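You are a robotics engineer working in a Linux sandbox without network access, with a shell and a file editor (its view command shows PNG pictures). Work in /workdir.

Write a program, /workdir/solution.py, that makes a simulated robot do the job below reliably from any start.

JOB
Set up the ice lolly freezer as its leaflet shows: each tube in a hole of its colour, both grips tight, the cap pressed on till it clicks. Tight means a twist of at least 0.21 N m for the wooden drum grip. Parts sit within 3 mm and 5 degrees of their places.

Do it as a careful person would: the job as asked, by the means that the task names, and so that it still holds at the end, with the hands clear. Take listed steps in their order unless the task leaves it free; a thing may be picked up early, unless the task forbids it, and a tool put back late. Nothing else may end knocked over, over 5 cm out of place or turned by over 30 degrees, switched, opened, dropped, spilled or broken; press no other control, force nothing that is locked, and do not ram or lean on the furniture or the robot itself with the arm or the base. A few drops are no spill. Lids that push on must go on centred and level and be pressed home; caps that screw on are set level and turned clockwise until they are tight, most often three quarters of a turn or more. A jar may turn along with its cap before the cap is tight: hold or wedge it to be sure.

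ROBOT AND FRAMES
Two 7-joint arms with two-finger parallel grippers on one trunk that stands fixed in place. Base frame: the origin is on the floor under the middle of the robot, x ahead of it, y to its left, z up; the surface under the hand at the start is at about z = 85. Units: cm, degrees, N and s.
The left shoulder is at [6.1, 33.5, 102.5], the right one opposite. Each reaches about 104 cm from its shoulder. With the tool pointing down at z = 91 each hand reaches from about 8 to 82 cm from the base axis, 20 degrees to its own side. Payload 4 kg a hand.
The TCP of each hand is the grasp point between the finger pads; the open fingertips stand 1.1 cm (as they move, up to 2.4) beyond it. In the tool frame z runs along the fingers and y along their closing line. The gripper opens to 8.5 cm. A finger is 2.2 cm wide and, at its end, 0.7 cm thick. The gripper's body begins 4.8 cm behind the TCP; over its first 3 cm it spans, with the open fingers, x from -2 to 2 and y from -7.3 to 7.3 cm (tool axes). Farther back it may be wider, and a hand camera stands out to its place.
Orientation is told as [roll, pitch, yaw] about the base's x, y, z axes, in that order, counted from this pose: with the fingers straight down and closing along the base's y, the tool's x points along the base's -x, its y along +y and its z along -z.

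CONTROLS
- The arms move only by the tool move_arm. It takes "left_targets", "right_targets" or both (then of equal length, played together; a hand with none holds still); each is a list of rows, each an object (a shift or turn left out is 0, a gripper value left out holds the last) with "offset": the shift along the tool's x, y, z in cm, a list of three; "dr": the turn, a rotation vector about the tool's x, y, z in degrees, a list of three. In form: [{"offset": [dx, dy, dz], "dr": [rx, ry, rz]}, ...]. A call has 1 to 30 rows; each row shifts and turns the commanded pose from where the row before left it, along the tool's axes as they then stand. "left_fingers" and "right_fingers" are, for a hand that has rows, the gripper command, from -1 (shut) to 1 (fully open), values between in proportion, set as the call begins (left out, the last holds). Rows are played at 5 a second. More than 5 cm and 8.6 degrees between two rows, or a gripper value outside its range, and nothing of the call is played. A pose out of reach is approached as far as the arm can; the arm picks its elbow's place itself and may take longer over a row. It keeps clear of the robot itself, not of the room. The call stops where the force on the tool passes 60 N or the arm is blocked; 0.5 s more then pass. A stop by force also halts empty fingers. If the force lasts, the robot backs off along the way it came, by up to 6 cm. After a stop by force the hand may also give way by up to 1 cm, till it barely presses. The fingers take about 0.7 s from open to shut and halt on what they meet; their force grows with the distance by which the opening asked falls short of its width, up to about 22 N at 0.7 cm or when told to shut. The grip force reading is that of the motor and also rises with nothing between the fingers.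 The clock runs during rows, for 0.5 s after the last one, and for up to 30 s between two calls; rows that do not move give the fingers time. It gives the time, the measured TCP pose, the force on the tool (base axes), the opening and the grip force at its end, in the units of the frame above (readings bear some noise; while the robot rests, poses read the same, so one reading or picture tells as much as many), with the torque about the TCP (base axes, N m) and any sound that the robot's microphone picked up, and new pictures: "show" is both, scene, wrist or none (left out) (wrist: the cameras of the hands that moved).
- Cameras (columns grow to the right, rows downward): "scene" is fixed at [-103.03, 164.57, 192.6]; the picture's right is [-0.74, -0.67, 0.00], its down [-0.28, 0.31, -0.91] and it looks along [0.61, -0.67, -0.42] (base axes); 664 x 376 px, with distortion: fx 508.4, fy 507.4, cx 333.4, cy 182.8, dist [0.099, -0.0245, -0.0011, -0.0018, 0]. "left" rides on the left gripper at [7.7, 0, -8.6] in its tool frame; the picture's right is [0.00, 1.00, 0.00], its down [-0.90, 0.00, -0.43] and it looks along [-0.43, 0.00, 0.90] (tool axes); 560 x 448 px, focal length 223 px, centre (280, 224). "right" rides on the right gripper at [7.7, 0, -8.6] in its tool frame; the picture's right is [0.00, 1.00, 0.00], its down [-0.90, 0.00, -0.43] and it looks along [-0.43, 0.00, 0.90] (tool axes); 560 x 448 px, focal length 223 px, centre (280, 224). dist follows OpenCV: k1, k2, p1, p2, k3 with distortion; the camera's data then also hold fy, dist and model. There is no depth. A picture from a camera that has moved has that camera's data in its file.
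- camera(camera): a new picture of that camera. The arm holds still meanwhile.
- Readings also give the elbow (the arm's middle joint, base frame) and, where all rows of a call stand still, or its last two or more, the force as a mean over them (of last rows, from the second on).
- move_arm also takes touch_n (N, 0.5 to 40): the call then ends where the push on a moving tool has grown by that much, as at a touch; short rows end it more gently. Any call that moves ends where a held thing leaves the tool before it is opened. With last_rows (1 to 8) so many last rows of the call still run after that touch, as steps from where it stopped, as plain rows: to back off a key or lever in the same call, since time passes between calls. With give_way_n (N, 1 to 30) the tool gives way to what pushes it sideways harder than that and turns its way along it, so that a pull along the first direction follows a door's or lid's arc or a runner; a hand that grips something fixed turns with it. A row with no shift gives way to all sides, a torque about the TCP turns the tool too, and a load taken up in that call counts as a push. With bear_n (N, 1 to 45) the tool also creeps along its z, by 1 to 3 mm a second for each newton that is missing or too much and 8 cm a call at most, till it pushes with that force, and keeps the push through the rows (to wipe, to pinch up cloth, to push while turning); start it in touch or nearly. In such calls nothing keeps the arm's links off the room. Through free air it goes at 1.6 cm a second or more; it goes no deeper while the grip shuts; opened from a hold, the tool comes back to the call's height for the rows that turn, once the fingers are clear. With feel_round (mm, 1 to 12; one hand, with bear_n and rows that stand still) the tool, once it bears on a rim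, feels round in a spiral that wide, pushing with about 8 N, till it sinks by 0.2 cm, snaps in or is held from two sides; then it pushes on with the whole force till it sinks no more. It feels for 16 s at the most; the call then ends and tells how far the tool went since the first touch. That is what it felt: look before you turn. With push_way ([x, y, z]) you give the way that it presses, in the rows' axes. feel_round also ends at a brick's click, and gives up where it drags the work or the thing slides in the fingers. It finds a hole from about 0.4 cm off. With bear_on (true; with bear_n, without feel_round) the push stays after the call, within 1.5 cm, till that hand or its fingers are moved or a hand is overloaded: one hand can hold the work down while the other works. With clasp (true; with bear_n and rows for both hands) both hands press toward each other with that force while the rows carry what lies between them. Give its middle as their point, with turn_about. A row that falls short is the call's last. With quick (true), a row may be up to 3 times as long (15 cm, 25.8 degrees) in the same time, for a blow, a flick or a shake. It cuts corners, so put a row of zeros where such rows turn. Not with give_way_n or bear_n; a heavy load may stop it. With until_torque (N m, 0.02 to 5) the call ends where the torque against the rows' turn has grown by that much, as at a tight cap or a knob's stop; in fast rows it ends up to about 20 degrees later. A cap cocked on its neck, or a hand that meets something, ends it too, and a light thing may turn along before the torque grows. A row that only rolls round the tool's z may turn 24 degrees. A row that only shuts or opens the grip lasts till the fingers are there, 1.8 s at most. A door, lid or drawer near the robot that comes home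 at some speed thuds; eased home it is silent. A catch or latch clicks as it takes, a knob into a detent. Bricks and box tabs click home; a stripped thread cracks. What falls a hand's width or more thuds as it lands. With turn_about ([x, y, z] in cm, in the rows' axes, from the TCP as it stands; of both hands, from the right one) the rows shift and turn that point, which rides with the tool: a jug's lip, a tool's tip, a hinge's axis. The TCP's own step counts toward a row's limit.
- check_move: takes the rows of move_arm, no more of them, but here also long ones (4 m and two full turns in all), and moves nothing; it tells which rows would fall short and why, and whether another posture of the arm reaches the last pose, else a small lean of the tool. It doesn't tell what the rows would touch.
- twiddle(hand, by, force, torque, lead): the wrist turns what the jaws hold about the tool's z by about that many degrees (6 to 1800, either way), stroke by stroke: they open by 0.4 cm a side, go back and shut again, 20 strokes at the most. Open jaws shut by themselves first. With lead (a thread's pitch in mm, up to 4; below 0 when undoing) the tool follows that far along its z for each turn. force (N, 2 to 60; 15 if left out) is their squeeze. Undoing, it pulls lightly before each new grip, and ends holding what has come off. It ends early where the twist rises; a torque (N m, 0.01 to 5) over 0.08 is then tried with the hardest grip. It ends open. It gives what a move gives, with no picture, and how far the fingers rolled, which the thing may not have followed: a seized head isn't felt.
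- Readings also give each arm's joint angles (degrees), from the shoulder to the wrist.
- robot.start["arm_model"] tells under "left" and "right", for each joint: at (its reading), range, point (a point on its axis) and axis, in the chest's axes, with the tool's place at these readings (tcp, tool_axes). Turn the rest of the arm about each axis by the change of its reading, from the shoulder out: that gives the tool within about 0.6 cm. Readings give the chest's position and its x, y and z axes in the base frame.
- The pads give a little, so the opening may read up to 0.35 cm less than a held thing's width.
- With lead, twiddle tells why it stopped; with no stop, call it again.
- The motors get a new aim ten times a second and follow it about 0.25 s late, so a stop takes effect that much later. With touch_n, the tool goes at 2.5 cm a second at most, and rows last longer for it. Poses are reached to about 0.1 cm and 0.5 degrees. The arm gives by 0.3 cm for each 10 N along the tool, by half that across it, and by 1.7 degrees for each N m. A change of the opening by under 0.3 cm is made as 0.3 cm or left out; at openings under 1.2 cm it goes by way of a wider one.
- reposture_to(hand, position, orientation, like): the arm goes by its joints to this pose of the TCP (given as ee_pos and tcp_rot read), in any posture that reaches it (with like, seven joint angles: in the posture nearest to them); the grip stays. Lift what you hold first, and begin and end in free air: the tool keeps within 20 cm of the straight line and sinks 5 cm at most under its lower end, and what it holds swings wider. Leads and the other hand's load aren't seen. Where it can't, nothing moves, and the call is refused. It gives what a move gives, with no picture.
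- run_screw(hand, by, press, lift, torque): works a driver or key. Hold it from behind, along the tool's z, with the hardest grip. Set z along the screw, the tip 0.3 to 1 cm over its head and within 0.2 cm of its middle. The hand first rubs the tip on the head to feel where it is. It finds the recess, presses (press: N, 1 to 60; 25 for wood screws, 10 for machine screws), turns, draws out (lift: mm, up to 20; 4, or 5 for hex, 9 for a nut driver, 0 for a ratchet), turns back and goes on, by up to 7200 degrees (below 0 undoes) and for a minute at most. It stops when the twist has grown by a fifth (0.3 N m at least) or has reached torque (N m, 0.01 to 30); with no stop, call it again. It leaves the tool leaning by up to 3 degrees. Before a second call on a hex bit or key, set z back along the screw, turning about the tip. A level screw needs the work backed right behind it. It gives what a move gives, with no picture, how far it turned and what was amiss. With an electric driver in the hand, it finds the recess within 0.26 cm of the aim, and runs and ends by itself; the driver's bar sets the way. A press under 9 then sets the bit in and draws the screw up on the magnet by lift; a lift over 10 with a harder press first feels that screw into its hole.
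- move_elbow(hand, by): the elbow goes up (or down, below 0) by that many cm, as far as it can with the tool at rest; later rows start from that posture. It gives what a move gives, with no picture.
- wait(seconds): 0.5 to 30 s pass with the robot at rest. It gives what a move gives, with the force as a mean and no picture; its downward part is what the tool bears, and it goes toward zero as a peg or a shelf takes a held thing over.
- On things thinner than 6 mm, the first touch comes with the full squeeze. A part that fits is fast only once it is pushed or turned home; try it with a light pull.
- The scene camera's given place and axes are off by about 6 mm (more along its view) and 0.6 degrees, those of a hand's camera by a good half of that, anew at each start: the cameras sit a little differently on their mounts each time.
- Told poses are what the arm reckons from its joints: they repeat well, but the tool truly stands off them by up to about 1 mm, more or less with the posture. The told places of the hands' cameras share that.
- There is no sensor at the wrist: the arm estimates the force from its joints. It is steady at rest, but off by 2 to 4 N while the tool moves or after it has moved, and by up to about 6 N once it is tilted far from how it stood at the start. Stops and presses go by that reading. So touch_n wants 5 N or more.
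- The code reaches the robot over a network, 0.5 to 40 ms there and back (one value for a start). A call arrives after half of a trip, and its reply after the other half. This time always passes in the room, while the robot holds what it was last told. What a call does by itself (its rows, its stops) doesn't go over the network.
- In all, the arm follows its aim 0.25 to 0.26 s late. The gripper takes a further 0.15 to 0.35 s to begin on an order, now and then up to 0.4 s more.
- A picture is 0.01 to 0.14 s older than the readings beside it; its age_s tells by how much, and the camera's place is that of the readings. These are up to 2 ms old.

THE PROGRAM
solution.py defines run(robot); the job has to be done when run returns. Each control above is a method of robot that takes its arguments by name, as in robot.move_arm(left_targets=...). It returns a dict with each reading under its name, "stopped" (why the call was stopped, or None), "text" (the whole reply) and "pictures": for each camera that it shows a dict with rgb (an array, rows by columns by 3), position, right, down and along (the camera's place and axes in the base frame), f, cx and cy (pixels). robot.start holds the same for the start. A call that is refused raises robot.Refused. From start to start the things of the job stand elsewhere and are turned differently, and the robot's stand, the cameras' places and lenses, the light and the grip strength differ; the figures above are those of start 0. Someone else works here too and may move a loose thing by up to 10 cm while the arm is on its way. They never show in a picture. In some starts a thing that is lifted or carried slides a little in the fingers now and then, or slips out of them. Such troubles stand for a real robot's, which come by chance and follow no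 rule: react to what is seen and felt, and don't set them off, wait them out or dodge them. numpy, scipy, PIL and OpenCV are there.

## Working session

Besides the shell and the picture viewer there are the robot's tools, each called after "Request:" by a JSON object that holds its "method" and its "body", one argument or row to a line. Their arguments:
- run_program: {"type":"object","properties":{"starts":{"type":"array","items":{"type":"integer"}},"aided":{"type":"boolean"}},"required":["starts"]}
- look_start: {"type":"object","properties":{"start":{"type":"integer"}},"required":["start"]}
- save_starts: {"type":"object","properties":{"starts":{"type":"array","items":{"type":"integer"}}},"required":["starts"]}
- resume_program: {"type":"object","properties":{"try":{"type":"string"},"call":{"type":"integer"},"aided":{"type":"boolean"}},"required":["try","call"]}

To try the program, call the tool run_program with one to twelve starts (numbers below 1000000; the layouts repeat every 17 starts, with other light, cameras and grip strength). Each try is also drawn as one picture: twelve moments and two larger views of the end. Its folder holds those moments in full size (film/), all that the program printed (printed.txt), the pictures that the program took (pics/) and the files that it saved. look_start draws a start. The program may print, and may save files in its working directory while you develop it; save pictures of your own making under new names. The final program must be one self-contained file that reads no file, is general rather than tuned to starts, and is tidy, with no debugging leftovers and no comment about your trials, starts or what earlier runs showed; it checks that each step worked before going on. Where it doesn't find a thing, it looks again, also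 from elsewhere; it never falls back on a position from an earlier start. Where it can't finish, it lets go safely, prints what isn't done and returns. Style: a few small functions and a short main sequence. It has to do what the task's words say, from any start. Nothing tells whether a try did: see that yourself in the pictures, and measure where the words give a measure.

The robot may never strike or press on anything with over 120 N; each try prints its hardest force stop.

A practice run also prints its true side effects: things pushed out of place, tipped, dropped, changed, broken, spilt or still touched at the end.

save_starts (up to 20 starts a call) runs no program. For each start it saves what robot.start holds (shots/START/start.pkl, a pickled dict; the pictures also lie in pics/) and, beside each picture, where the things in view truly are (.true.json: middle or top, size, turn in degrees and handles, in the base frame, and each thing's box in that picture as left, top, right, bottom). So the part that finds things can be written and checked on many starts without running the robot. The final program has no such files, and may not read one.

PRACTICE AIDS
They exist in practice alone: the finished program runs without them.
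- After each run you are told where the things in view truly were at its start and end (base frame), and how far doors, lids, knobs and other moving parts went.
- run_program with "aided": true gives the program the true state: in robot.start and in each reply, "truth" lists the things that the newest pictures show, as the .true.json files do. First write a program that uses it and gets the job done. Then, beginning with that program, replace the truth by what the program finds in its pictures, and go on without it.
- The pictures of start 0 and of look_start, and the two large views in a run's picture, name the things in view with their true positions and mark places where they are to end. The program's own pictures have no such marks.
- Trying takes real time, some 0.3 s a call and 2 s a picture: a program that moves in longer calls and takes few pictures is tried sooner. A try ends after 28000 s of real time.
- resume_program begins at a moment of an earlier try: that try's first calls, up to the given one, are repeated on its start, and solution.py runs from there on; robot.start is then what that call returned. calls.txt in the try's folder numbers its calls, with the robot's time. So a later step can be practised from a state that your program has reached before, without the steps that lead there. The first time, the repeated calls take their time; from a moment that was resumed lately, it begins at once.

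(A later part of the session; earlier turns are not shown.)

```bash
cd /workdir && wc -l src/*.py && cat src/a_geometry.py src/b_parts.py
```

```text
   73 src/a_geometry.py
  107 src/b_parts.py
  272 src/c_vision.py
  236 src/d_arm.py
  256 src/e_handling.py
  347 src/f_job.py
 1291 total
"""Set up the ice lolly freezer in the order of its leaflet.

Plate onto the studs, both grips screwed tight, salt basket, cap, red, green and orange tubes,
stick cup. Every part is found by fitting its outline to pictures from the hand cameras.
Lengths are in cm; a pose is a 4 x 4 matrix in the base frame.
"""
from contextlib import contextmanager, suppress
from dataclasses import dataclass, replace
from functools import partial
from itertools import product

import cv2
import numpy as np
from scipy.spatial.transform import Rotation

X, Y, UP = np.eye(3)
DOWN = np.diag([-1.0, 1.0, -1.0])     # the tool's axes at roll = pitch = yaw = 0


class Trouble(Exception):
    """A step did not go as it should."""


# ------------------------------------------------------------------ geometry

def unit(v):
    return v / (norm(v, keepdims=True) + 1e-12)


def dot(a, b):
    return (a * b).sum(-1)


def pose(place=(0, 0, 0), axes=np.eye(3)):
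    place = np.asarray(place, float)
    result = np.zeros(np.broadcast_shapes(place.shape[:-1], axes.shape[:-2]) + (4, 4))
    result[..., :3, :3], result[..., :3, 3], result[..., 3, 3] = axes, place, 1
    return result


def frame(place, z, x):
    """The pose with this z axis and with its x axis as near to x as can be."""
    z = unit(np.asarray(z, float))
    y = unit(np.cross(z, x))
    return pose(place, np.stack(np.broadcast_arrays(np.cross(y, z), y, z), -1))


def turn(axis, degrees):
    return pose(axes=Rotation.from_rotvec(np.multiply.outer(degrees, axis), degrees=True).as_matrix())


def heading(degrees):
    a = np.radians(degrees)
    return np.stack([np.cos(a), np.sin(a), 0 * a], -1)


def apply(poses, points):
    return points @ np.swapaxes(poses[..., :3, :3], -1, -2) + poses[..., None, :3, 3]


def nudge(step):
    """The pose of a small shift and rotation vector."""
    return pose(step[:3], Rotation.from_rotvec(step[3:]).as_matrix())


def strides(path):
    """The shifts and rotation vectors from each pose of a path to the next, in that pose's axes."""
    steps = inverse(path[:-1]) @ path[1:]
    return steps[:, :3, 3], Rotation.from_matrix(steps[:, :3, :3]).as_rotvec(degrees=True)


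inverse, norm = np.linalg.inv, partial(np.linalg.norm, axis=-1)


# ------------------------------------------------------------------ the parts

@dataclass(frozen=True, eq=False)
class Kind:
    """A part's shape, with z along its axis."""
    name: str
    profile: tuple = ()       # (height, radius) corners of its turned body, from the foot up
    colour: str = None
    painted: float = 0        # the body is bare steel up to this height
    lines: tuple = ()         # edges seen from above: (points, outward normals, colour within)
    extras: tuple = ()        # further blocks that it fills, see blocks
    lift: float = 0           # the height of its origin as it stands
    tips: tuple = ()          # heights that the fingertips may reach down to, taking it by its head
    rests_on: tuple = ()      # the two corners that it lies on, if it can lie
    waists: tuple = ()        # heights at which it may be taken as it lies

    @property
    def length(self):
        return max((s for s, _ in self.profile), default=0)

    @property
    def girth(self):
        return max((r for _, r in self.profile), default=1)

    def radius(self, height):
        return np.interp(height, *zip(*self.profile))

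    @property
    def blocks(self):
        """Upright boxes with round corners: x, y, bottom, top, half length, half width, added radius."""
        pairs = zip(self.profile, self.profile[1:])
        return [(0, 0, s0, s1, 0, 0, max(r0, r1)) for (s0, r0), (s1, r1) in pairs if s1 > s0] + [*self.extras]


@dataclass(eq=False)
class Thing:
    kind: Kind
    pose: np.ndarray
    score: float = 0          # how well the pictures bore it out
    sunk: float = -np.inf     # it is hidden up to this height

    def point(self, height):
        return self.pose[:3, 3] + height * self.pose[:3, 2]

    @property
    def middle(self):
        return self.point(self.kind.length / 2)

    @property
    def lying(self):
        return abs(self.pose[2, 2]) < 0.5


def ring(centre, radius, colour=None, arc=(0, 360), count=36):
    """A level circle; with a radius below 0 the colour lies outside it."""
    normals = heading(np.linspace(*arc, count, endpoint=False))
    return np.asarray(centre) + radius * normals, normals, colour


def edges(start, end, normal):
    """A straight edge and its twin across the middle."""
    return [(side * np.linspace(start, end, 12), side * np.tile(normal, (12, 1)), None) for side in (1, -1)]


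TABLE_TOP, BOARD_TOP, RACK_TOP, PLATE_TOP = 85, 85.8, 90.4, 98.6
HOLE_ANGLES = 15 + 30 * np.arange(12)
HOLES = list(zip(7.3 * heading(HOLE_ANGLES), ['red', 'green', 'orange', 'orange', 'green', 'red'] * 2))
RACK_HOLES = [np.array([x, y, 0]) for x in (-5, 0, 5) for y in (-7.5, -2.5, 2.5, 7.5)]
STUD_TOPS = [np.array([x, 0, 1.4]) for x in (13, -13)]             # in the plate's axes
HOLDER_TOPS = [12.5 * heading(a) - 6.2 * UP for a in (-45, 135)]   # likewise; it is at one of them

TABLE = Kind('table', extras=((50, 0, 75, TABLE_TOP, 35, 150, 0),))
SHOULDER = Kind('shoulder', extras=((0, 0, -30, 35, 0, 0, 5.5),))
BOARD = (6, 28, -5.4, -4.6, 17, 40, 0)       # a block in the rack's axes
RACK = Kind('rack', lift=4.6,
            lines=(*(ring(hole, 1.2, count=12) for hole in RACK_HOLES),
                   *edges((7.5, -9, 0), (7.5, 9, 0), X), *edges((-7, 10, 0), (7, 10, 0), Y)),
            extras=((0, 0, -4.6, 0, 7.5, 10, 0), BOARD,
                    (12.5, 6.5, -4.6, -3, 0, 0, 0.35), (12.5, 0.5, -4.6, -3, 0, 0, 0.35)))   # and pegs
DRUM = Kind('drum', lift=12.4,
            lines=(ring((0, 0, 0), 10.1, count=72), *edges((10.8, 1.6, 0), (14.3, 1.6, 0), Y),
                   *edges((10.8, -1.6, 0), (14.3, -1.6, 0), -Y), *edges((14.6, -1.3, 0), (14.6, 1.3, 0), X)),
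            extras=((0, 0, -12.4, 0, 0, 0, 10.2), (0, 0, -0.5, 0, 14.6, 1.6, 0),
                    *((x, 0, 0, 1.8, 0, 0, 0.4) for x, _, _ in STUD_TOPS),
                    *((x, y, -12.4, -5.9, 0, 0, 2.45) for x, y, _ in HOLDER_TOPS)))
STUD = Kind('stud', lines=(ring((0, 0, 0), 0.32, 'white', count=24),))
NECK = Kind('neck', lines=(ring((0, 0, 0), -1.75, 'white'),))
HOLDER = Kind('holder', lines=(ring((0, 0, 0), 2.45, 'white'), ring((0, 0, 0), -2.05, 'white')))
PLATE = Kind('plate', ((0, 0), (0, 2.5), (2, 2.5), (2, 0)), lift=0.3, tips=(0.35,),
             lines=tuple(ring(hole, 1.74, colour, (angle + 40, angle + 340), 15)
                         for (hole, colour), angle in zip(HOLES, HOLE_ANGLES)),
             extras=((0, 0, -0.3, 0, 0, 0, 10.3), (0, 0, -0.3, 0, 13, 0, 1.5)))
GRIP = Kind('grip', ((0, 0), (0, 1.15), (1.25, 1.15), (2.5, 1.31), (4, 1.4), (6.9, 1.4), (7.4, 1.28),
                     (7.78, 1), (7.95, 0.6), (7.95, 0)), 'brown', 1.25,
            tips=(4.8, 5.5), rests_on=((4, 1.4), (6.9, 1.4)), waists=(2.6, 3.2, 4.2, 5.2))
BASKET = Kind('basket', ((0, 0), (0, 1.45), (0.6, 1.9), (6.1, 1.9), (6.1, 2.5), (6.4, 2.5), (6.4, 1.9),
                         (7.7, 1.9), (7.7, 0)), 'white', lines=(ring((0, 0, 7.7), -1.75, 'white'),),
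              tips=(6.55,), rests_on=((0.6, 1.9), (6.1, 2.5)), waists=(3.2, 2.2))
CAP = Kind('cap', ((0, 0), (0, 2.35), (1.68, 2.35), (1.68, 0)), 'blue', tips=(0.45,))
CUP = Kind('cup', ((0, 0), (0, 1.9), (6.5, 1.9), (6.5, 0)), 'yellow', tips=(5.1,),
           extras=((0, 0, 6.5, 11, 0, 0, 1.5),), rests_on=((0, 1.9), (6.5, 1.9)), waists=(2, 1.3))
TUBES = [Kind(colour + ' tube', ((0, 0), (0, 0.65), (0.3, 0.9), (0.9, 1.1), (8.4, 1.1), (8.4, 1.5), (8.7, 1.5),
                                 (8.7, 1.2), (11, 1.2), (11, 0)), colour, 8.4, (ring((0, 0, 11), 1, 'dark'),),
              tips=(9,), rests_on=((0.9, 1.1), (8.4, 1.5)), waists=(5.5, 4, 2.5))
         for colour in ('red', 'green', 'orange')]
```

```bash
cd /workdir && cat src/c_vision.py
```

```text
# ------------------------------------------------------------------ seeing

HUES = {'red': (3, 11), 'orange': (24, 6), 'green': (120, 45), 'brown': (21, 5),
        'yellow': (46, 8), 'blue': (208, 25)}       # degrees: middle and spread


def likeness(rgb, colour):
    """How well pixels match a part's colour, from 0 to 1."""
    hue, saturation, value = np.moveaxis(cv2.cvtColor(rgb.clip(0, 1), cv2.COLOR_RGB2HSV), -1, 0)
    if colour == 'dark':
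        return np.clip((0.55 - value) / 0.25, 0, 1)
    if colour in ('white', 'steel'):
        return np.clip((0.42 - saturation) / 0.15, 0, 1) * np.clip(value / 0.15 - 1, colour == 'steel', 1)
    middle, spread = HUES[colour]
    off = (hue - middle + 180) % 360 - 180
    return np.exp(-0.5 * (off / spread) ** 2) * np.clip(saturation / 0.1 - 1, 0, 1) * np.clip(value / 0.06 - 1, 0, 1)


class Picture:
    """A white-balanced picture of a hand camera, with the camera's pose."""

    def __init__(self, raw, mount, opening=8.5):
        self.told = pose(raw['position'], np.stack([raw['right'], raw['down'], raw['along']], -1))
        self.focus, self.centre = raw['f'], np.array([raw['cx'], raw['cy']])
        self.mount = mount            # the camera's correction, shared by all its pictures
        self.opening = opening
        rgb = raw['rgb'].astype(np.float32) / 255
        top = rgb.max(-1)
        grey = rgb[(top > 0.27) & (top < 0.96) & (rgb.min(-1) > 0.75 * top)]
        self.rgb = rgb / np.median(grey / grey.mean(1, keepdims=True), 0) if len(grey) > 500 else rgb

    @property
    def pose(self):
        return self.told @ self.mount

    @property
    def eye(self):
        return self.pose[:3, 3]

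    def project(self, points):
        camera = self.pose
        local = (points - camera[:3, 3]) @ camera[:3, :3]
        return self.centre + self.focus * local[..., :2] / np.maximum(local[..., 2:], 1e-3)

    def shows(self, points):
        """Whether points lie in the picture and not behind the fingers."""
        u, v = np.moveaxis((self.project(points) - self.centre) / self.focus, -1, 0)
        depth = (points - self.eye) @ self.pose[:3, 2]
        between = (v < 0.7) & (abs(u) * np.minimum(depth, 13.7) < self.opening / 2 + 0.35)
        return (abs(u) < 1.23) & (v > -0.98) & ((v < 0.1) | between)

    def sample(self, pixels):
        return cv2.remap(self.rgb, pixels.astype(np.float32), None, cv2.INTER_CUBIC)


def silhouette(kind, eye):
    """Points, tangents and normals of the turned body's outline as seen from eye, in its own axes."""
    corners = np.array(kind.profile, float)
    knots = np.vstack([np.linspace(a, b, int(abs(b - a)[0] / 0.25) + 1, endpoint=False)
                       for a, b in zip(corners, corners[1:])] + [corners[-1]])
    out = heading(np.arange(0, 360, 7.5))
    grid = knots[:, :1, None] * UP + knots[:, 1:, None] * out
    along, around = unit(np.diff(grid, axis=0)), np.cross(UP, out) + 0 * grid[1:]
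    normals, middles = np.cross(around, along), (grid[1:] + grid[:-1]) / 2
    facing = dot(normals, eye - middles)
    side = (facing > 0) & ((np.roll(facing, 1, 1) <= 0) | (np.roll(facing, -1, 1) <= 0))
    rim = (facing[1:] > 0) != (facing[:-1] > 0)
    points = np.vstack([middles[side], grid[1:-1][rim]])
    rays = eye - points
    sticks = [np.linspace((low, r), (high, 0.6 * r), 8) for _, _, low, high, _, _, r in kind.extras]
    knots = np.vstack([knots, *sticks])
    reach = (knots[:, :1] - points[:, 2]) / (rays[:, 2] + 1e-9)
    passing = norm(points[:, :2] + reach[..., None] * rays[:, :2])
    alike = (knots[:, :1] >= kind.painted) == (points[:, 2] >= kind.painted)      # no edge shows against these
    seen = ~(((reach > 0) | alike) & (passing < knots[:, 1:] - 0.03)).any(0)
    return (points[seen], np.vstack([along[side], around[1:][rim]])[seen],
            np.vstack([normals[side], (normals[1:] + normals[:-1])[rim]])[seen])


def outline(thing, eye):
    """Points, tangents, outward normals and colours of the edges that should show from eye."""
    kind, eye = thing.kind, apply(inverse(thing.pose), eye[None])[0]
    parts = [(points, np.cross(UP, normals), normals, np.full(len(points), colour))
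             for points, normals, colour in kind.lines if not kind.colour or unit(eye - points[0])[2] > 0.4]
    if kind.colour:
        points, tangents, normals = silhouette(kind, eye)
        parts.append((points, tangents, normals, np.where(points[:, 2] >= kind.painted, kind.colour, None)))
    points, tangents, normals, colours = map(np.concatenate, zip(*parts))
    points, tangents, normals, colours = (a[points[:, 2] >= thing.sunk] for a in (points, tangents, normals, colours))
    axes = thing.pose[:3, :3].T
    return apply(thing.pose, points), tangents @ axes, normals @ axes, colours


def evidence(thing, picture, reach):
    """For each outline point: the picture's normal there, the offset of the best edge and its weight."""
    points, tangents, normals, colours = outline(thing, picture.eye)
    pixels = picture.project(points)
    shown = picture.shows(points)
    if shown.sum() < max(len(points) / 2, 8):
        return None
    points, tangents, normals, colours, pixels = (a[shown] for a in (points, tangents, normals, colours, pixels))
    along = unit(picture.project(points + 0.01 * tangents) - pixels)
    across = along[:, ::-1] * [1, -1]
    across *= np.sign(dot(across, picture.project(points + 0.01 * normals) - pixels))[:, None]
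    width = max(0.9, reach * picture.focus / norm(points - picture.eye).mean())
    steps = 0.5 * np.arange(-int(4 * width) - 5, int(4 * width) + 6)
    line = pixels[:, None] + steps[:, None] * across[:, None]
    left, right = picture.sample(line + 0.7 * along[:, None]), picture.sample(line - 0.7 * along[:, None])
    strip = (left + right) / 2
    jump = norm(strip[:, 5:-3] - strip[:, 3:-5])
    skew = norm(left - right)[:, 4:-4]
    weight = jump ** 2 / (jump ** 2 + 2 * skew ** 2 + 0.03 ** 2 + (0.25 * jump.max(1, keepdims=True)) ** 2)
    for colour in set(colours) - {None}:
        like = likeness(strip[colours == colour], colour)
        within = np.maximum(like, np.pad(like, ((0, 0), (3, 0)), 'edge')[:, :-3])
        weight[colours == colour] *= (0.1 + 0.9 * within[:, :-8]) * (1 - 0.4 * like[:, 8:])
    before, middle, after = jump[:, :-2], jump[:, 1:-1], jump[:, 2:]
    offset = steps[5:-5] + 0.25 * (after - before) / np.maximum(2 * middle - before - after, 1e-6)
    weight = weight[:, 1:-1] * ((middle >= before) & (middle > after)) * np.exp(-0.5 * (offset / width) ** 2)
    best = np.arange(len(points)), weight.argmax(1)
    return points, across, offset[best] * (weight[best] > 0), weight[best]


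def markings(thing, picture):
    """How well a lying thing shows what tells its head from its foot, from 0 to 1: its paint, or its sticks."""
    kind, axis = thing.kind, thing.pose[:3, 2]
    across = unit(np.cross(picture.eye - thing.middle, axis))
    match = 1
    if thing.lying and kind.extras:
        heights = kind.length + np.linspace(1, 3.5, 6)[:, None, None]
        rgb = picture.sample(picture.project(thing.point(heights) + np.linspace(-1.8, 1.8, 19)[:, None] * across))
        match = min(1, 0.3 + 6 * norm(np.diff(rgb.mean(0), axis=0)).mean())
    elif thing.lying and kind.painted:
        for colour, low, high in (('steel', 0, kind.painted), (kind.colour, kind.painted, kind.length)):
            heights = np.linspace(low + 0.4, high - 0.4, 12)[None, :, None]
            points = thing.point(heights) + kind.radius(heights) * np.cross(axis, across)
            match *= min(1, 0.2 + 1.6 * likeness(picture.sample(picture.project(points)), colour).mean())
    return match


def support(thing, pictures, reach=0):
    """How well the better half of the pictures bear out the thing's outline, from 0 to 1."""
    scores = []
    for picture in pictures:
        if found := evidence(thing, picture, reach):
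            _, across, _, weight = found
            sides = np.clip(across @ heading(np.arange(0, 360, 60))[:, :2].T, 0, 1) ** 4 + 1e-3
            scores.append(np.exp(np.log(weight @ sides / sides.sum(0) + 0.02).mean()) * markings(thing, picture))
    scores.sort(reverse=True)
    count = max(min(len(pictures), 2), (len(scores) + 1) // 2)
    return sum(scores[:count]) / count


def fit(thing, pictures, spread, axes=np.eye(3), reaches=(0.4, 0.3, 0.2, 0.1, 0, 0)):
    """Move the thing onto its edges in the pictures.

    spread tells how far it may be off: three shifts and three turns (rad) about the given axes,
    and, where the camera's mount is to be found too, six more for that.
    """
    spread = np.r_[spread, np.zeros(12 - len(spread))]
    thing, total = replace(thing), np.zeros(12)
    for reach in reaches:
        pivot = pose(thing.middle, axes)
        normal, pull = np.eye(12), -total
        for picture in pictures:
            if not (found := evidence(thing, picture, reach)):
                continue
            points, across, offset, weight = found
            moves = []
            for about, sign in ((pivot, 1), (picture.pose, -1)):
                moves += [sign * axis + 0 * points for axis in about[:3, :3].T]
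                moves += [sign * np.cross(axis, points - about[:3, 3]) for axis in about[:3, :3].T]
            slope = dot(picture.project(points + 1e-3 * np.array(moves)) - picture.project(points), across).T
            slope *= 1e3 * spread
            normal += slope.T * weight @ slope
            pull += slope.T * weight @ offset
        step = np.linalg.solve(normal, pull)
        total += step
        thing.pose = pivot @ nudge((step * spread)[:6]) @ inverse(pivot) @ thing.pose
        pictures[0].mount[:] = pictures[0].mount @ nudge((step * spread)[6:])
    thing.score = support(thing, pictures)
    return thing


def doubled(vectors):
    """Plane vectors with their angle doubled, so that opposite ones agree."""
    x, y = vectors[..., 0], vectors[..., 1]
    return np.stack([x * x - y * y, 2 * x * y], -1)


def level_maps(pictures, grid, colours):
    """What the pictures show on a level grid of points: the edges' direction, and each colour."""
    total, count = 0, 0
    for picture in pictures:
        rgb, shown = picture.sample(picture.project(grid)), picture.shows(grid)[..., None]
        slopes = np.stack(np.gradient(rgb, axis=(0, 1)), -1)
        edges = doubled(slopes).sum(2) / ((slopes ** 2).sum((2, 3))[..., None] + 0.035 ** 2)
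        total += shown * np.dstack([edges] + [likeness(rgb, colour) for colour in colours])
        count += shown
    return (total / np.maximum(count, 1.5)).astype(np.float32)


def resting(kind, floor, lying):
    """The pose of a kind that stands or lies at the origin, on a floor of that height."""
    if not lying:
        return pose((0, 0, floor + kind.lift))
    (s0, r0), (s1, r1) = kind.rests_on
    rest = turn(Y, 90 - np.degrees(np.arctan2(r1 - r0, s1 - s0)))
    return pose((-kind.length / 2, 0, floor + r0 - s0 * rest[2, 2])) @ rest


def guesses(kind, rest, pictures, area, count, cell=0.18):
    """The shifts and turns of a resting pose, within an area (two corners), that look most like the kind."""
    model = Thing(kind, rest)
    points, _, normals, colours = outline(model, rest[:3, 3] + 1e3 * UP + 1e-3)
    level = model.middle[2] if model.lying else points[:, 2].max()
    near = abs(points[:, 2] - level) < 1.6
    points, normals, colours = points[near, :2], unit(normals[near, :2]), colours[near]
    names, size = sorted(set(colours) - {None}), norm(points).max()
    half = int(size / cell) + 5
    x, y = (np.arange(low - half * cell, high + half * cell, cell) for low, high in zip(*area))
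    maps = level_maps(pictures, np.stack(np.meshgrid(x, y, level, indexing='ij'), -1)[:, :, 0], names)

    def match(channels, places, values):
        stamp = np.zeros((2 * half + 1, 2 * half + 1, values.shape[1]), np.float32)
        np.add.at(stamp, tuple(np.round(places / cell + half).astype(int).T), values)
        return cv2.matchTemplate(channels, cv2.GaussianBlur(stamp, (0, 0), 0.7), cv2.TM_CCORR)

    yaws, responses = np.arange(0, 360, 45 / size) if size > 3 else [0], []
    for yaw in yaws:
        p, n = (a @ turn(UP, yaw)[:2, :2].T for a in (points, normals))
        responses.append(match(maps[..., :2], p, doubled(n) / len(p)))
        if names:
            paint = (colours[:, None] == names) / (colours != None).sum()
            contrast = match(maps[..., 2:], np.vstack([p - 0.4 * n, p + 0.5 * n]), np.vstack([paint, -paint]))
            responses[-1] *= 0.2 + contrast.clip(0, 0.5)
    best, which = np.max(responses, 0), np.argmax(responses, 0)
    peaks = sorted(np.argwhere(best == cv2.dilate(best, np.ones((11, 11)))), key=lambda at: -best[tuple(at)])
    return [Thing(kind, pose((x[i + half], y[j + half], 0)) @ turn(UP, yaws[which[i, j]]) @ rest, best[i, j])
            for i, j in peaks[:count]]


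STANDING, LYING = (1, 1, 0.5, 0, 0, 0.1), (1, 1, 0.5, 0.03, 0.03, 0.2)       # spreads for fit
SURE, LIKELY = 0.33, 0.25        # scores to act on: for a thing that is searched for, and one that is expected


def find(kinds, pictures, area, rests, count=14, least=SURE):
    """The things of these kinds in an area, the surest first. rests: pairs of a floor and whether they lie on it."""
    found = []
    for kind, (floor, lying) in product(kinds, rests):
        if lying and not kind.rests_on:
            continue
        for guess in guesses(kind, resting(kind, floor, lying), pictures, area, count):
            flipped = pose(guess.middle) @ turn(UP, 180) @ pose(-guess.middle) @ guess.pose
            for start in [guess] + lying * [replace(guess, pose=flipped)]:
                if support(start, pictures, 0.3) > 0.7 * least:
                    thing = fit(start, pictures, LYING if lying else STANDING)
                    if thing.score > least and abs(thing.middle - start.middle)[2] < (0.7 if kind.colour else 2):
                        found.append(thing)
    kept = []
    for thing in sorted(found, key=lambda thing: -thing.score):
        if not any(overlap(thing, other) for other in kept):
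            kept.append(thing)
    return kept


def overlap(one, other):
    """Whether the axes of two things run so near each other that only one of them can be real."""
    a, b = (thing.point(np.linspace(0, thing.kind.length, 12)[:, None]) for thing in (one, other))
    return norm(a[:, None] - b).min() < 0.6 * (one.kind.girth + other.kind.girth)
```

```bash
cd /workdir && cat src/d_arm.py
```

```text
# ------------------------------------------------------------------ the arms

CAMERA = np.array([7.7, 0, -8.6])         # in the tool's axes
UPPER_ARM, FOREARM, WRIST = 42.1, 31.4, 31
FREE_AIR = 109            # above this height the hand may swing
DETOURS = ((0, 0), (4, 0), (8, 0), (11, 0), (4, 7), (8, 7), (11, 7), (14, 7),
           (8, 14), (14, 14), (20, 22))   # up, and in toward the shoulder


def finger_tips(opening):
    """How far the fingertips stand beyond the TCP."""
    return np.interp(opening, (3, 5, 7, 8.5), (2.4, 2.15, 1.7, 1.1))


def hand_balls(opening):
    """Balls (x, y, z, radius) that fill the gripper, its camera and the wrist, in the tool's axes."""
    tips, half = finger_tips(opening), opening / 2
    side = [(x, half + 0.35, tips - 0.35, 0.36) for x in (-0.75, 0, 0.75)]
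    side += [(x, half + 0.6, tips - back, 0.62) for x in (-0.5, 0.5) for back in (1.2, 2.1, 3)]
    side += [(x, y, z, r) for x in (-0.45, 0.45) for y, z, r in (
        (half + 1.8, tips - 4.8, 1.2), (0.6 * half + 3.1, -4.8, 1.5), (0.3 * half + 4.5, -7.5, 1.55))]
    side += [(x, y, -5.8, 1.15) for x in (-1.1, 1.1) for y in (0.75, 2.5)] + [(0, 1.8, -7, 2.1), (8.2, 1, -10.3, 1.8)]
    middle = [(5, 0, -12.5, 2), (0, 0, -12, 3.9), (0, 0, -20, 6), (0, 0, -29, 5.5)]
    return np.vstack([side, np.multiply(side, (1, -1, 1, 1)), middle])


def skin(thing):
    """Balls of no size all over a thing."""
    out = heading(np.arange(0, 360, 30))
    points = [(x, y, z) + np.sign(out.round(3)) * (long, wide, 0) + radius * out
              for x, y, low, high, long, wide, radius in thing.kind.blocks for z in np.r_[low:high:2.5, high]]
    return np.pad(apply(thing.pose, np.vstack(points)), ((0, 0), (0, 1)))


def gaps(tools, balls, things):
    """For each block of the things and each tool pose, the gap to the balls that ride with the tool."""
    result = []
    for thing in things:
        x, y, z = np.moveaxis(apply(inverse(thing.pose) @ tools, balls[:, :3]), -1, 0)
        for x0, y0, low, high, long, wide, radius in thing.kind.blocks:
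            aside = np.hypot((abs(x - x0) - long).clip(0), (abs(y - y0) - wide).clip(0)) - radius
            above = np.maximum(low - z, z - high)
            gap = np.hypot(aside.clip(0), above.clip(0)) + np.maximum(aside, above).clip(max=0)
            result.append((gap - balls[:, 3]).min(-1))
    return np.array(result)


def crowding(tools, balls, things):
    """A cost that grows as the hand comes near things, without end where it would touch one."""
    gap = gaps(tools, balls, things)
    return np.where(gap > 0.2, np.exp(-gap.clip(0) / 0.45), np.inf).sum(0)


def angle_about(axis, a, b):
    return np.degrees(np.arctan2(dot(np.cross(a, b), axis), dot(a, b)))


class Arm:
    """One arm: where it is, what it holds, and its moves."""

    def __init__(self, robot, side, things):
        self.robot, self.side, self.things = robot, side, things
        self.sign = 1 if side == 'left' else -1
        self.shoulder = np.array([6.1, 33.5 * self.sign, 102.5])
        self.home = frame((35, 56 * self.sign, 120), -UP, X)
        self.mount = np.eye(4)
        self.held = None          # a Thing whose pose is in the tool's axes
        self.by_waist = False
        self.other, self.found = None, []
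        self.tried = []           # tool poses at which it has reached for loose things
        self.read(robot.start)
        self.aim, self.opening = self.pose, self.width

    def read(self, reply):
        self.reply = reply
        axes = Rotation.from_euler('xyz', reply[self.side + '_tcp_rot'], degrees=True).as_matrix() @ DOWN
        self.pose = pose(reply[self.side + '_ee_pos'], axes)
        self.joints = np.array(reply[self.side + '_joint angles'])
        self.width = reply[self.side + '_gripper_width']

    def call(self, control, **arguments):
        """Run a control; tell why it stopped early, if it did."""
        self.read(getattr(self.robot, control)(**arguments))
        if self.reply['stopped']:
            self.aim = self.pose
        if self.held and self.width < self.opening - 0.8:
            name, self.held, self.opening = self.held.kind.name, None, self.width
            raise Trouble(f'the {name} has left the fingers')
        return self.reply['stopped']

    def rows(self, rows, **options):
        return self.call('move_arm', **{self.side + '_targets': rows}, **options)

    def fingers(self, opening):
        self.rows([{}], **{self.side + '_fingers': float(np.clip(opening / 4.25 - 1, -1, 1))})
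        self.opening = self.width

    def picture(self):
        self.rows([{}])
        self.aim = self.pose
        return Picture(self.robot.camera(camera=self.side)['pictures'][self.side], self.mount, self.width)

    def posture(self, tools):
        """The joint angles that reach tool poses with the elbow up, without the third, which is 0 then."""
        z = tools[..., :3, 2]
        span = tools[..., :3, 3] - WRIST * z - self.shoulder
        distance, hinge = norm(span, keepdims=True), unit(np.cross(UP, span))
        cosine = ((UPPER_ARM ** 2 + distance ** 2 - FOREARM ** 2) / (2 * UPPER_ARM * distance)).clip(-1, 1)
        upper = cosine * unit(span) + np.sqrt(1 - cosine ** 2) * np.cross(unit(span), hinge)
        fore = unit(span - UPPER_ARM * upper)
        bend = unit(np.cross(fore, z))
        return np.stack([angle_about(UP, Y, hinge), angle_about(hinge, UP, upper), angle_about(hinge, upper, fore),
                         angle_about(fore, hinge, bend), angle_about(bend, fore, z),
                         angle_about(z, -bend, tools[..., :3, 1])], -1)

    def tool_at(self, postures):
        result = pose(self.shoulder)
        for axis, angle, length in zip((UP, Y, Y, UP, Y, UP), postures.T, (0, UPPER_ARM, FOREARM, 0, WRIST, 0)):
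            result = result @ turn(axis, angle) @ pose(length * UP)
        return result @ turn(UP, 180)

    def strain(self, tools):
        """A cost that grows near the joints' limits, without end beyond them."""
        joints = self.posture(tools)
        room = np.minimum(joints - (-120, -100, 24, -150, 12, -168), (120, 100, 140, 150, 113, 168) - joints)
        return np.where(room > 0, 0.3 * np.exp(-room.clip(0) / 8), np.inf).sum(-1)

    def obstacles(self, parked=False):
        """All that the hand has to keep clear of, the other arm's hand and shoulder included."""
        other = self.other
        hand = Kind('hand', extras=[(x, y, z - r, z + r, 0, 0, r) for x, y, z, r in hand_balls(other.opening)])
        return self.things + [Thing(hand, other.home if parked else other.pose), Thing(SHOULDER, pose(other.shoulder))]

    def route(self, goal):
        """Postures to go by, so that hand and load keep clear, the more so the farther they are from the ends."""
        balls = np.vstack([hand_balls(self.opening)] + ([skin(self.held)] if self.held else []))
        ends, obstacles = np.array([self.aim, goal]), self.obstacles() + ([self.other.load] if self.other.held else [])
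        at_ends = gaps(ends, balls, obstacles)[:, None] - 0.25
        inward = unit((self.shoulder - ends[:, :3, 3]) * (1, 1, 0))
        start = self.posture(self.aim)
        start[-1] += 360 * round((self.sign * self.joints[-1] - start[-1]) / 360)
        least, best = np.inf, None
        for rise, pull in DETOURS:
            first, last = pose(rise * UP + pull * inward) @ ends
            for stops in ([last, goal], [first, goal], [first, last, goal]) if rise else ([goal],):
                if np.isfinite(self.strain(np.array(stops))).all():
                    chain = np.vstack([start, self.posture(np.array(stops))])
                    path = self.tool_at(np.linspace(chain[:-1], chain[1:], 40).reshape(-1, 6))
                    gap, far = gaps(path, balls, obstacles), norm(path[:, None, :3, 3] - ends[:, :3, 3])
                    needed, wanted = ((at_ends + growth * far).min(-1).clip(max=most)
                                      for growth, most in ((0.02, 0.8), (0.2, 3)))
                    lack = (wanted - gap).max()
                    if lack < least - 0.1 and (gap > needed).all() and path[:, 2, 3].min() > ends[:, 2, 3].min() - 3:
                        least, best = lack, chain
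                    if least < 0.1:
                        return best
        if best is None:
            raise Trouble('there is no clear way for the hand')
        return best

    def follow(self, path, touch=None):
        """Play tool poses as rows; tell whether a touch ended it."""
        rows = [{'offset': shift.tolist(), 'dr': spin.tolist()}
                for shift, spin in zip(*strides(np.concatenate([[self.aim], path])))]
        for first in range(0, len(rows), 30):
            if stopped := self.rows(rows[first:first + 30], **({'touch_n': touch} if touch else {})):
                if touch:
                    return True
                raise Trouble(f'the arm was stopped: {stopped}')
        self.aim = path[-1]
        if norm((self.pose - self.aim)[:3, 3]) > (1.5 if touch else 0.8):
            self.aim = self.pose
            raise Trouble('the hand fell short')
        return False

    def raise_elbow(self):
        """Bring the arm back toward the posture that moves are planned in, if it has drifted from it."""
        _, lean, twist, *_ = self.joints
        if abs(twist) > 60 and lean < 15:
            if self.pose[2, 3] > FREE_AIR and not self.held:
                like = np.insert(self.posture(self.pose) * (-self.sign, 1, 1, self.sign, 1, self.sign), 2, 0)
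                with suppress(self.robot.Refused):
                    self.call('reposture_to', hand=self.side, position=list(self.reply[self.side + '_ee_pos']),
                              orientation=list(self.reply[self.side + '_tcp_rot']), like=like.tolist())
                self.aim = self.pose
        elif abs(twist) > 20:
            self.call('move_elbow', hand=self.side, by=25)

    def fly(self, goal):
        """Go through free air to a tool pose, the joints turning evenly."""
        self.raise_elbow()
        chain = self.route(goal)
        for start, end in zip(chain, chain[1:]):
            shifts, spins = strides(self.tool_at(np.linspace(start, end, 21)))
            count = int(20 * max(norm(shifts).max() / 4, norm(spins).max() / 7.5)) + 1
            self.follow(self.tool_at(np.linspace(start, end, count + 1)[1:]))

    def slide(self, goal, step=2.0, touch=None):
        """Go straight to a tool pose, step cm a row; tell whether a touch ended it."""
        (shift,), (spin,) = strides(np.array([self.aim, goal]))
        shares = np.linspace(0, 1, int(max(norm(shift) / step, norm(spin) / 4)) + 2)[1:]
        return self.follow(self.aim @ pose(np.outer(shares, shift)) @ turn(spin, shares), touch)

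    def shift(self, offset, step=2.0, touch=None):
        return self.slide(pose(offset) @ self.aim, step, touch)

    @property
    def load(self):
        """The held thing, in the base frame."""
        return replace(self.held, pose=self.pose @ self.held.pose)

    @property
    def parked(self):
        return norm((self.pose - self.home)[:3, 3]) < 1

    def park(self):
        if not self.parked:
            self.fly(self.home)

    def bearing(self, point):
        return angle_about(UP, X, point - self.shoulder)

    def look(self, target, distance, lean=(0, 0, 0), facing=0):
        """A picture of a point from above, with the camera on the hand's side given by facing if it can be."""
        self.other.park()
        tilts, turns = np.mgrid[0:55:5, -180:180:15].reshape(2, -1)
        z = unit(np.tan(np.radians(tilts))[:, None] * unit((target - self.shoulder) * (1, 1, 0)) + lean - UP)
        tools = frame(target - distance * z, z, heading(facing + turns)) @ pose(-CAMERA)
        cost = 0.03 * tilts + 0.01 * abs(turns) + self.strain(tools)
        cost += crowding(tools, hand_balls(self.opening) + (0, 0, 0, 1.5), self.obstacles())
        if np.isinf(cost.min()):
            raise Trouble('a place cannot be looked at')
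        self.fly(tools[cost.argmin()])
        return self.picture()
```

```bash
cd /workdir && cat src/e_handling.py
```

```text
# ------------------------------------------------------------------ taking and placing

FINGER = 1.1              # half a finger's width
SLACK = 1.1               # the fingers open this much wider than what they take or let go of
HOVER = 12.5              # the hand comes down on a loose thing, and lifts it, by this much
HANDOVER = np.array([38, 0, 118])


@dataclass
class Seat:
    """Where a kind belongs: its pose in the axes of a base, and how far it is sunk into that."""
    kind: Kind
    base: Thing
    place: np.ndarray
    depth: float

    @property
    def pose(self):
        return self.base.pose @ self.place

    @property
    def hover(self):
        """How high over the seat the thing is clear of the base."""
        return max(self.depth, -self.place[2, 3]) + 3


@dataclass
class Grasp:
    hold: np.ndarray          # the thing's pose in the tool's axes
    width: float
    cost: float = 0
    by_waist: bool = False    # held so, it cannot be put in; the other hand has to take it over


def grasps(kind, lying):
    """The ways to take a kind: by its head, the hand leaning more or less, or by its waist if it lies."""
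    def hold(height, lean, depth, width):
        return pose((0, 0, finger_tips(width) - depth)) @ turn(Y, 180 - lean) @ pose(-height * UP)

    def deepest(height, lean, dip=0):
        """How far the fingertips may pass the axis of the lying thing and keep off the floor."""
        cos, sin, _ = abs(heading(lean))
        return (Thing(kind, resting(kind, 0, True)).point(height)[2] - 0.3 - dip - FINGER * cos) / sin

    def by_head(tips, lean, cost):
        cos, sin, _ = abs(heading(lean))
        depth, width = min(FINGER, deepest(tips, lean)) if lying else 0.5, 2 * kind.radius(tips + 0.5)
        return Grasp(hold(tips + depth * cos + FINGER * sin, lean, depth, width), width, cost)

    def by_waist(height, lean, roll, cost):
        width = 2 * kind.radius(height)
        depth = min(1.5, deepest(height, lean, (width + SLACK + 0.7) / 2 * abs(heading(roll)[1])))
        return Grasp(hold(height, lean, depth, width) @ turn(UP, roll), width, cost if depth > 0.25 else np.inf, True)

    if kind is PLATE:
        level = by_head(kind.tips[0], 0, 0)
        return [replace(level, hold=level.hold @ turn(UP, spin)) for spin in range(0, 180, 15)]
    if not lying:
        return [by_head(tips, lean, 0.03 * abs(lean) + 0.3 * rank)
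                for rank, tips in enumerate(kind.tips) for lean in (0, 10, -10, 20, -20, 30, -30)]
    leans = (90, -90, 105, -105, -75, 120, -120, 135, -135)
    return ([by_waist(height, lean, roll, 0.02 * abs(abs(lean) - 90) + 0.06 * abs(roll) + 0.25 * rank)
             for (rank, height), lean, roll in product(enumerate(kind.waists), leans, (0, 15, -15))]
            + [by_head(kind.tips[0], lean, 0.04 * abs(lean)) for lean in (45, -45, 60, -60)])


def way_off(thing, tools):
    """The direction in which the hand comes to a thing and leaves: along its own axis, unless the thing stands."""
    return UP + 0 * tools[..., :3, 2] if thing.pose[2, 2] > 0.95 else -tools[..., :3, 2]


def best_turn(arm, thing, grasp, distance, obstacles, view=None):
    """The cost of the best tool pose round a thing, coming from a distance, and that pose's turn.

    The camera should be on the side toward view, where that point is given.
    """
    on_floor = thing.lying and not arm.other.held
    spins = np.arange(0, 360, 180 if thing.kind is PLATE or on_floor else 15)
    tools = thing.pose @ turn(UP, spins) @ inverse(grasp.hold)
    path = pose(np.multiply.outer((0, 0.12, 0.25, 0.45, 0.7, 1), distance * way_off(thing, tools))) @ tools
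    side = -0.01 * X if view is None else 0.02 * (view - thing.middle) * (1, 1, 0)
    cost = arm.strain(path).max(0) + norm(side) - tools[:, :3, 0] @ side
    cost += sum(abs(tools - tool).max((1, 2)) < 0.6 for tool in arm.tried)
    balls = hand_balls(grasp.width + SLACK)
    if on_floor:
        cost += np.where(gaps(path[2:], skin(Thing(thing.kind, grasp.hold)), obstacles).min((0, 1)) > 0, 0, np.inf)
    free = np.isfinite(cost)
    if free.any():
        cost[free] += crowding(path[:, free], balls, obstacles).max(0)
    return cost.min(), turn(UP, spins[cost.argmin()])


def seat_turn(arm, seat, grasp):
    return best_turn(arm, Thing(seat.kind, seat.pose), grasp, seat.hover, arm.things, seat.base.middle)


def plan(arms, things, seat):
    """The best arm, thing, grasp and turn to take one of the things so that it can reach the seat, if any."""
    best, choice = np.inf, None
    for arm, lying in product(arms, {thing.lying and not arms[0].other.held for thing in things}):
        handed_on = lying and min(grasp.cost + seat_turn(arm.other, seat, grasp)[0] for grasp in grasps(seat.kind, False))
        for grasp in grasps(seat.kind, lying):
            onward = handed_on + 2 * (arm.side == 'left') if grasp.by_waist else seat_turn(arm, seat, grasp)[0]
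            onward += grasp.cost + 0.15 * arm.parked
            for thing in things:
                if (thing.lying == lying or arm.other.held) and onward < best:
                    obstacles = [other for other in arm.obstacles(parked=not arm.other.held) if other is not thing]
                    cost, spin = best_turn(arm, thing, grasp, HOVER, obstacles)
                    if onward + cost < best:
                        best, choice = onward + cost, (arm, thing, grasp, spin)
    return choice


@contextmanager
def retreat(arm, way, tool):
    """After trouble among things, the hand draws back along a way, as far as a tool pose."""
    try:
        yield
    except Trouble:
        arm.shift((tool - arm.aim)[:3, 3] @ way * way)
        raise


def take(arm, thing, grasp, spin):
    """Come up to the thing, finding it anew at two stops, shut the fingers on it, and lift it if it is loose."""
    def tool(distance):
        there = thing.pose @ spin @ inverse(grasp.hold)
        return pose(distance * way_off(thing, there)) @ there

    loose, tilt = thing in arm.things, 0.01 * (thing.pose[2, 2] < 0.999)
    spread = (1, 1, 0.1, tilt, tilt, 0.2) if loose else (0.15, 0.15, 0.15, 0.02, 0.02, 0.02)
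    arm.tried += loose * [tool(0)]
    arm.fly(tool(HOVER))
    arm.fingers(grasp.width + SLACK)
    pictures = []
    with retreat(arm, way_off(thing, arm.aim), arm.aim):
        for distance in (4, 0):
            pictures.append(arm.picture())
            seen = fit(thing, pictures, spread)
            if support(seen, pictures[-1:]) < LIKELY:
                thing.score = 0
                raise Trouble(f'the {thing.kind.name} is not where it was')
            thing.pose = seen.pose
            arm.slide(tool(distance), *((2.0, None) if distance else (0.5, 8)))
            if norm((arm.aim - tool(distance))[:3, 3]) > 0.6:
                raise Trouble(f'the fingers met something on the way to the {thing.kind.name}')
        arm.fingers(0)
        if abs(arm.width - grasp.width) > 0.4:
            arm.fingers(grasp.width + SLACK)
            raise Trouble(f'the fingers did not shut on the {thing.kind.name}')
        arm.held, arm.by_waist = Thing(thing.kind, inverse(arm.pose) @ thing.pose @ spin), grasp.by_waist
        arm.held.pose[1, 3] = 0
        if loose:
            arm.things.remove(thing)
            arm.slide(tool(HOVER))


def check_hold(arm, picture):
    """Find how the held thing sits in the fingers now: it may have slid or swung between the pads."""
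    def slid(sag, swing):
        pads = pose((0, 0, finger_tips(arm.opening) - FINGER))
        moved = pose(-sag * UP) @ arm.pose @ pads @ turn(Y, swing) @ inverse(pads) @ arm.held.pose
        return replace(arm.held, pose=moved)

    def best_of(sags, swings, count):
        starts = sorted((slid(*pair) for pair in product(sags, swings)), key=lambda start: -support(start, [picture], 0.15))
        return max((fit(start, [picture], (0.15, 0.02, 0.3, 0.003, 0.03, 0.03), arm.pose[:3, :3], (0.15, 0.1, 0, 0))
                    for start in starts[:count]), key=lambda thing: thing.score)

    best = best_of([0], [0], 1)
    for margin, swings in ((0.06, (0, 4, -4, 9, -9)), (0.12, range(-60, 61, 4))):
        other = best_of((0, 0.4, 0.8, 1.2, 1.7), swings, 3)
        if other.score > max(best.score + margin, LIKELY):
            best = other
    if best.score > LIKELY:
        arm.held.pose = inverse(arm.pose) @ best.pose


def let_go(arm, way):
    arm.held = None
    arm.fingers(arm.opening + SLACK)
    arm.shift(way)


def hand_over(giver, seat):
    """The other hand takes by its head what the giver holds by its waist."""
    taker, axis = giver.other, giver.held.pose[:3, 2]
    rise = 90 - np.degrees(np.arccos(-axis[2])) / 2
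    head = heading(rise) @ np.array([-giver.sign * Y, UP, X])
    shown = frame(HANDOVER, head, X) @ pose(-seat.kind.length / 2 * UP)
    tools = shown @ turn(UP, np.array([0, 180])) @ turn(UP, 90) @ inverse(giver.held.pose)
    giver.fly(tools[tools[:, 2, 2].argmin()])
    check_hold(giver, giver.picture())
    if not (choice := plan([taker], [giver.load], seat)):
        raise Trouble(f'the other hand cannot take the {seat.kind.name} over')
    take(*choice)
    away = -giver.pose[:3, 2]
    let_go(giver, 9 * unit(away - (away @ head) * head))
    giver.park()
    return taker


def lower(arm, goal, depth):
    """Sink the held thing gently to the tool's goal; tell how far short of it a touch stopped it."""
    for height, step in ((depth + 0.5, 0.5), (max(depth - 1, 0.6), 0.15), (0.6, 0.5), (-0.15, 0.1)):
        drop = (arm.aim - goal)[2, 3] - height
        if drop > 0.05 and arm.shift(-drop * UP, step, touch=6):
            break
    return (arm.pose - goal)[2, 3]


def close_up(plate, picture, in_front=()):
    """The plate as a close picture has it, going by the rings that are in view."""
    def in_view(points):
        ray = np.pad(np.linspace(picture.eye, points.mean(0), 40), ((0, 0), (0, 1)))
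        return picture.shows(points).mean() > 0.5 and (gaps(np.eye(4), ray, in_front) > 0.3).all()

    rings = tuple(line for line in PLATE.lines if in_view(apply(plate.pose, line[0])))
    if len(rings) < 2:
        return plate
    seen = fit(replace(plate, kind=replace(PLATE, lines=rings)), [picture], (0.5, 0.5, 0.03, 0, 0, 0.02))
    if seen.score < LIKELY:
        raise Trouble('the plate is not where it was')
    return replace(seen, kind=PLATE)


def insert(arm, seat):
    """Bring the held thing over its seat, look at both again, sink it in and let go.

    Gives the seat as it was seen, and two pictures of it from the way out.
    """
    arm.other.park()
    for _ in range(3):
        cost, spin = seat_turn(arm, seat, Grasp(arm.held.pose, arm.opening))
        if np.isinf(cost):
            raise Trouble(f'the hand cannot bring the {seat.kind.name} to its place')
        arm.fly(pose(seat.hover * UP) @ seat.pose @ spin @ inverse(arm.held.pose))
        picture = arm.picture()
        check_hold(arm, picture)
        if norm((arm.load.pose - seat.pose @ spin)[:3, 2]) < 0.1:
            break
    if seat.base.kind is PLATE:
        seat = replace(seat, base=close_up(seat.base, picture, [arm.load]))
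    goal = seat.pose @ spin @ inverse(arm.held.pose)
    with retreat(arm, UP, pose(seat.hover * UP) @ goal):
        arm.slide(pose((seat.hover - 2.5) * UP) @ goal, 1)
        if lower(arm, goal, seat.depth) > 0.45:
            arm.rows([{}] * 2, bear_n=7, feel_round=4, push_way=(-UP @ arm.pose[:3, :3]).tolist())
            arm.aim = arm.pose
            if lower(arm, goal, seat.depth) > 0.45:
                raise Trouble(f'the {seat.kind.name} does not go in')
    let_go(arm, 4 * UP)
    pictures = [arm.picture()]
    arm.slide(pose(max(seat.hover, 7) * UP) @ goal)
    return seat, pictures + [arm.picture()]
```

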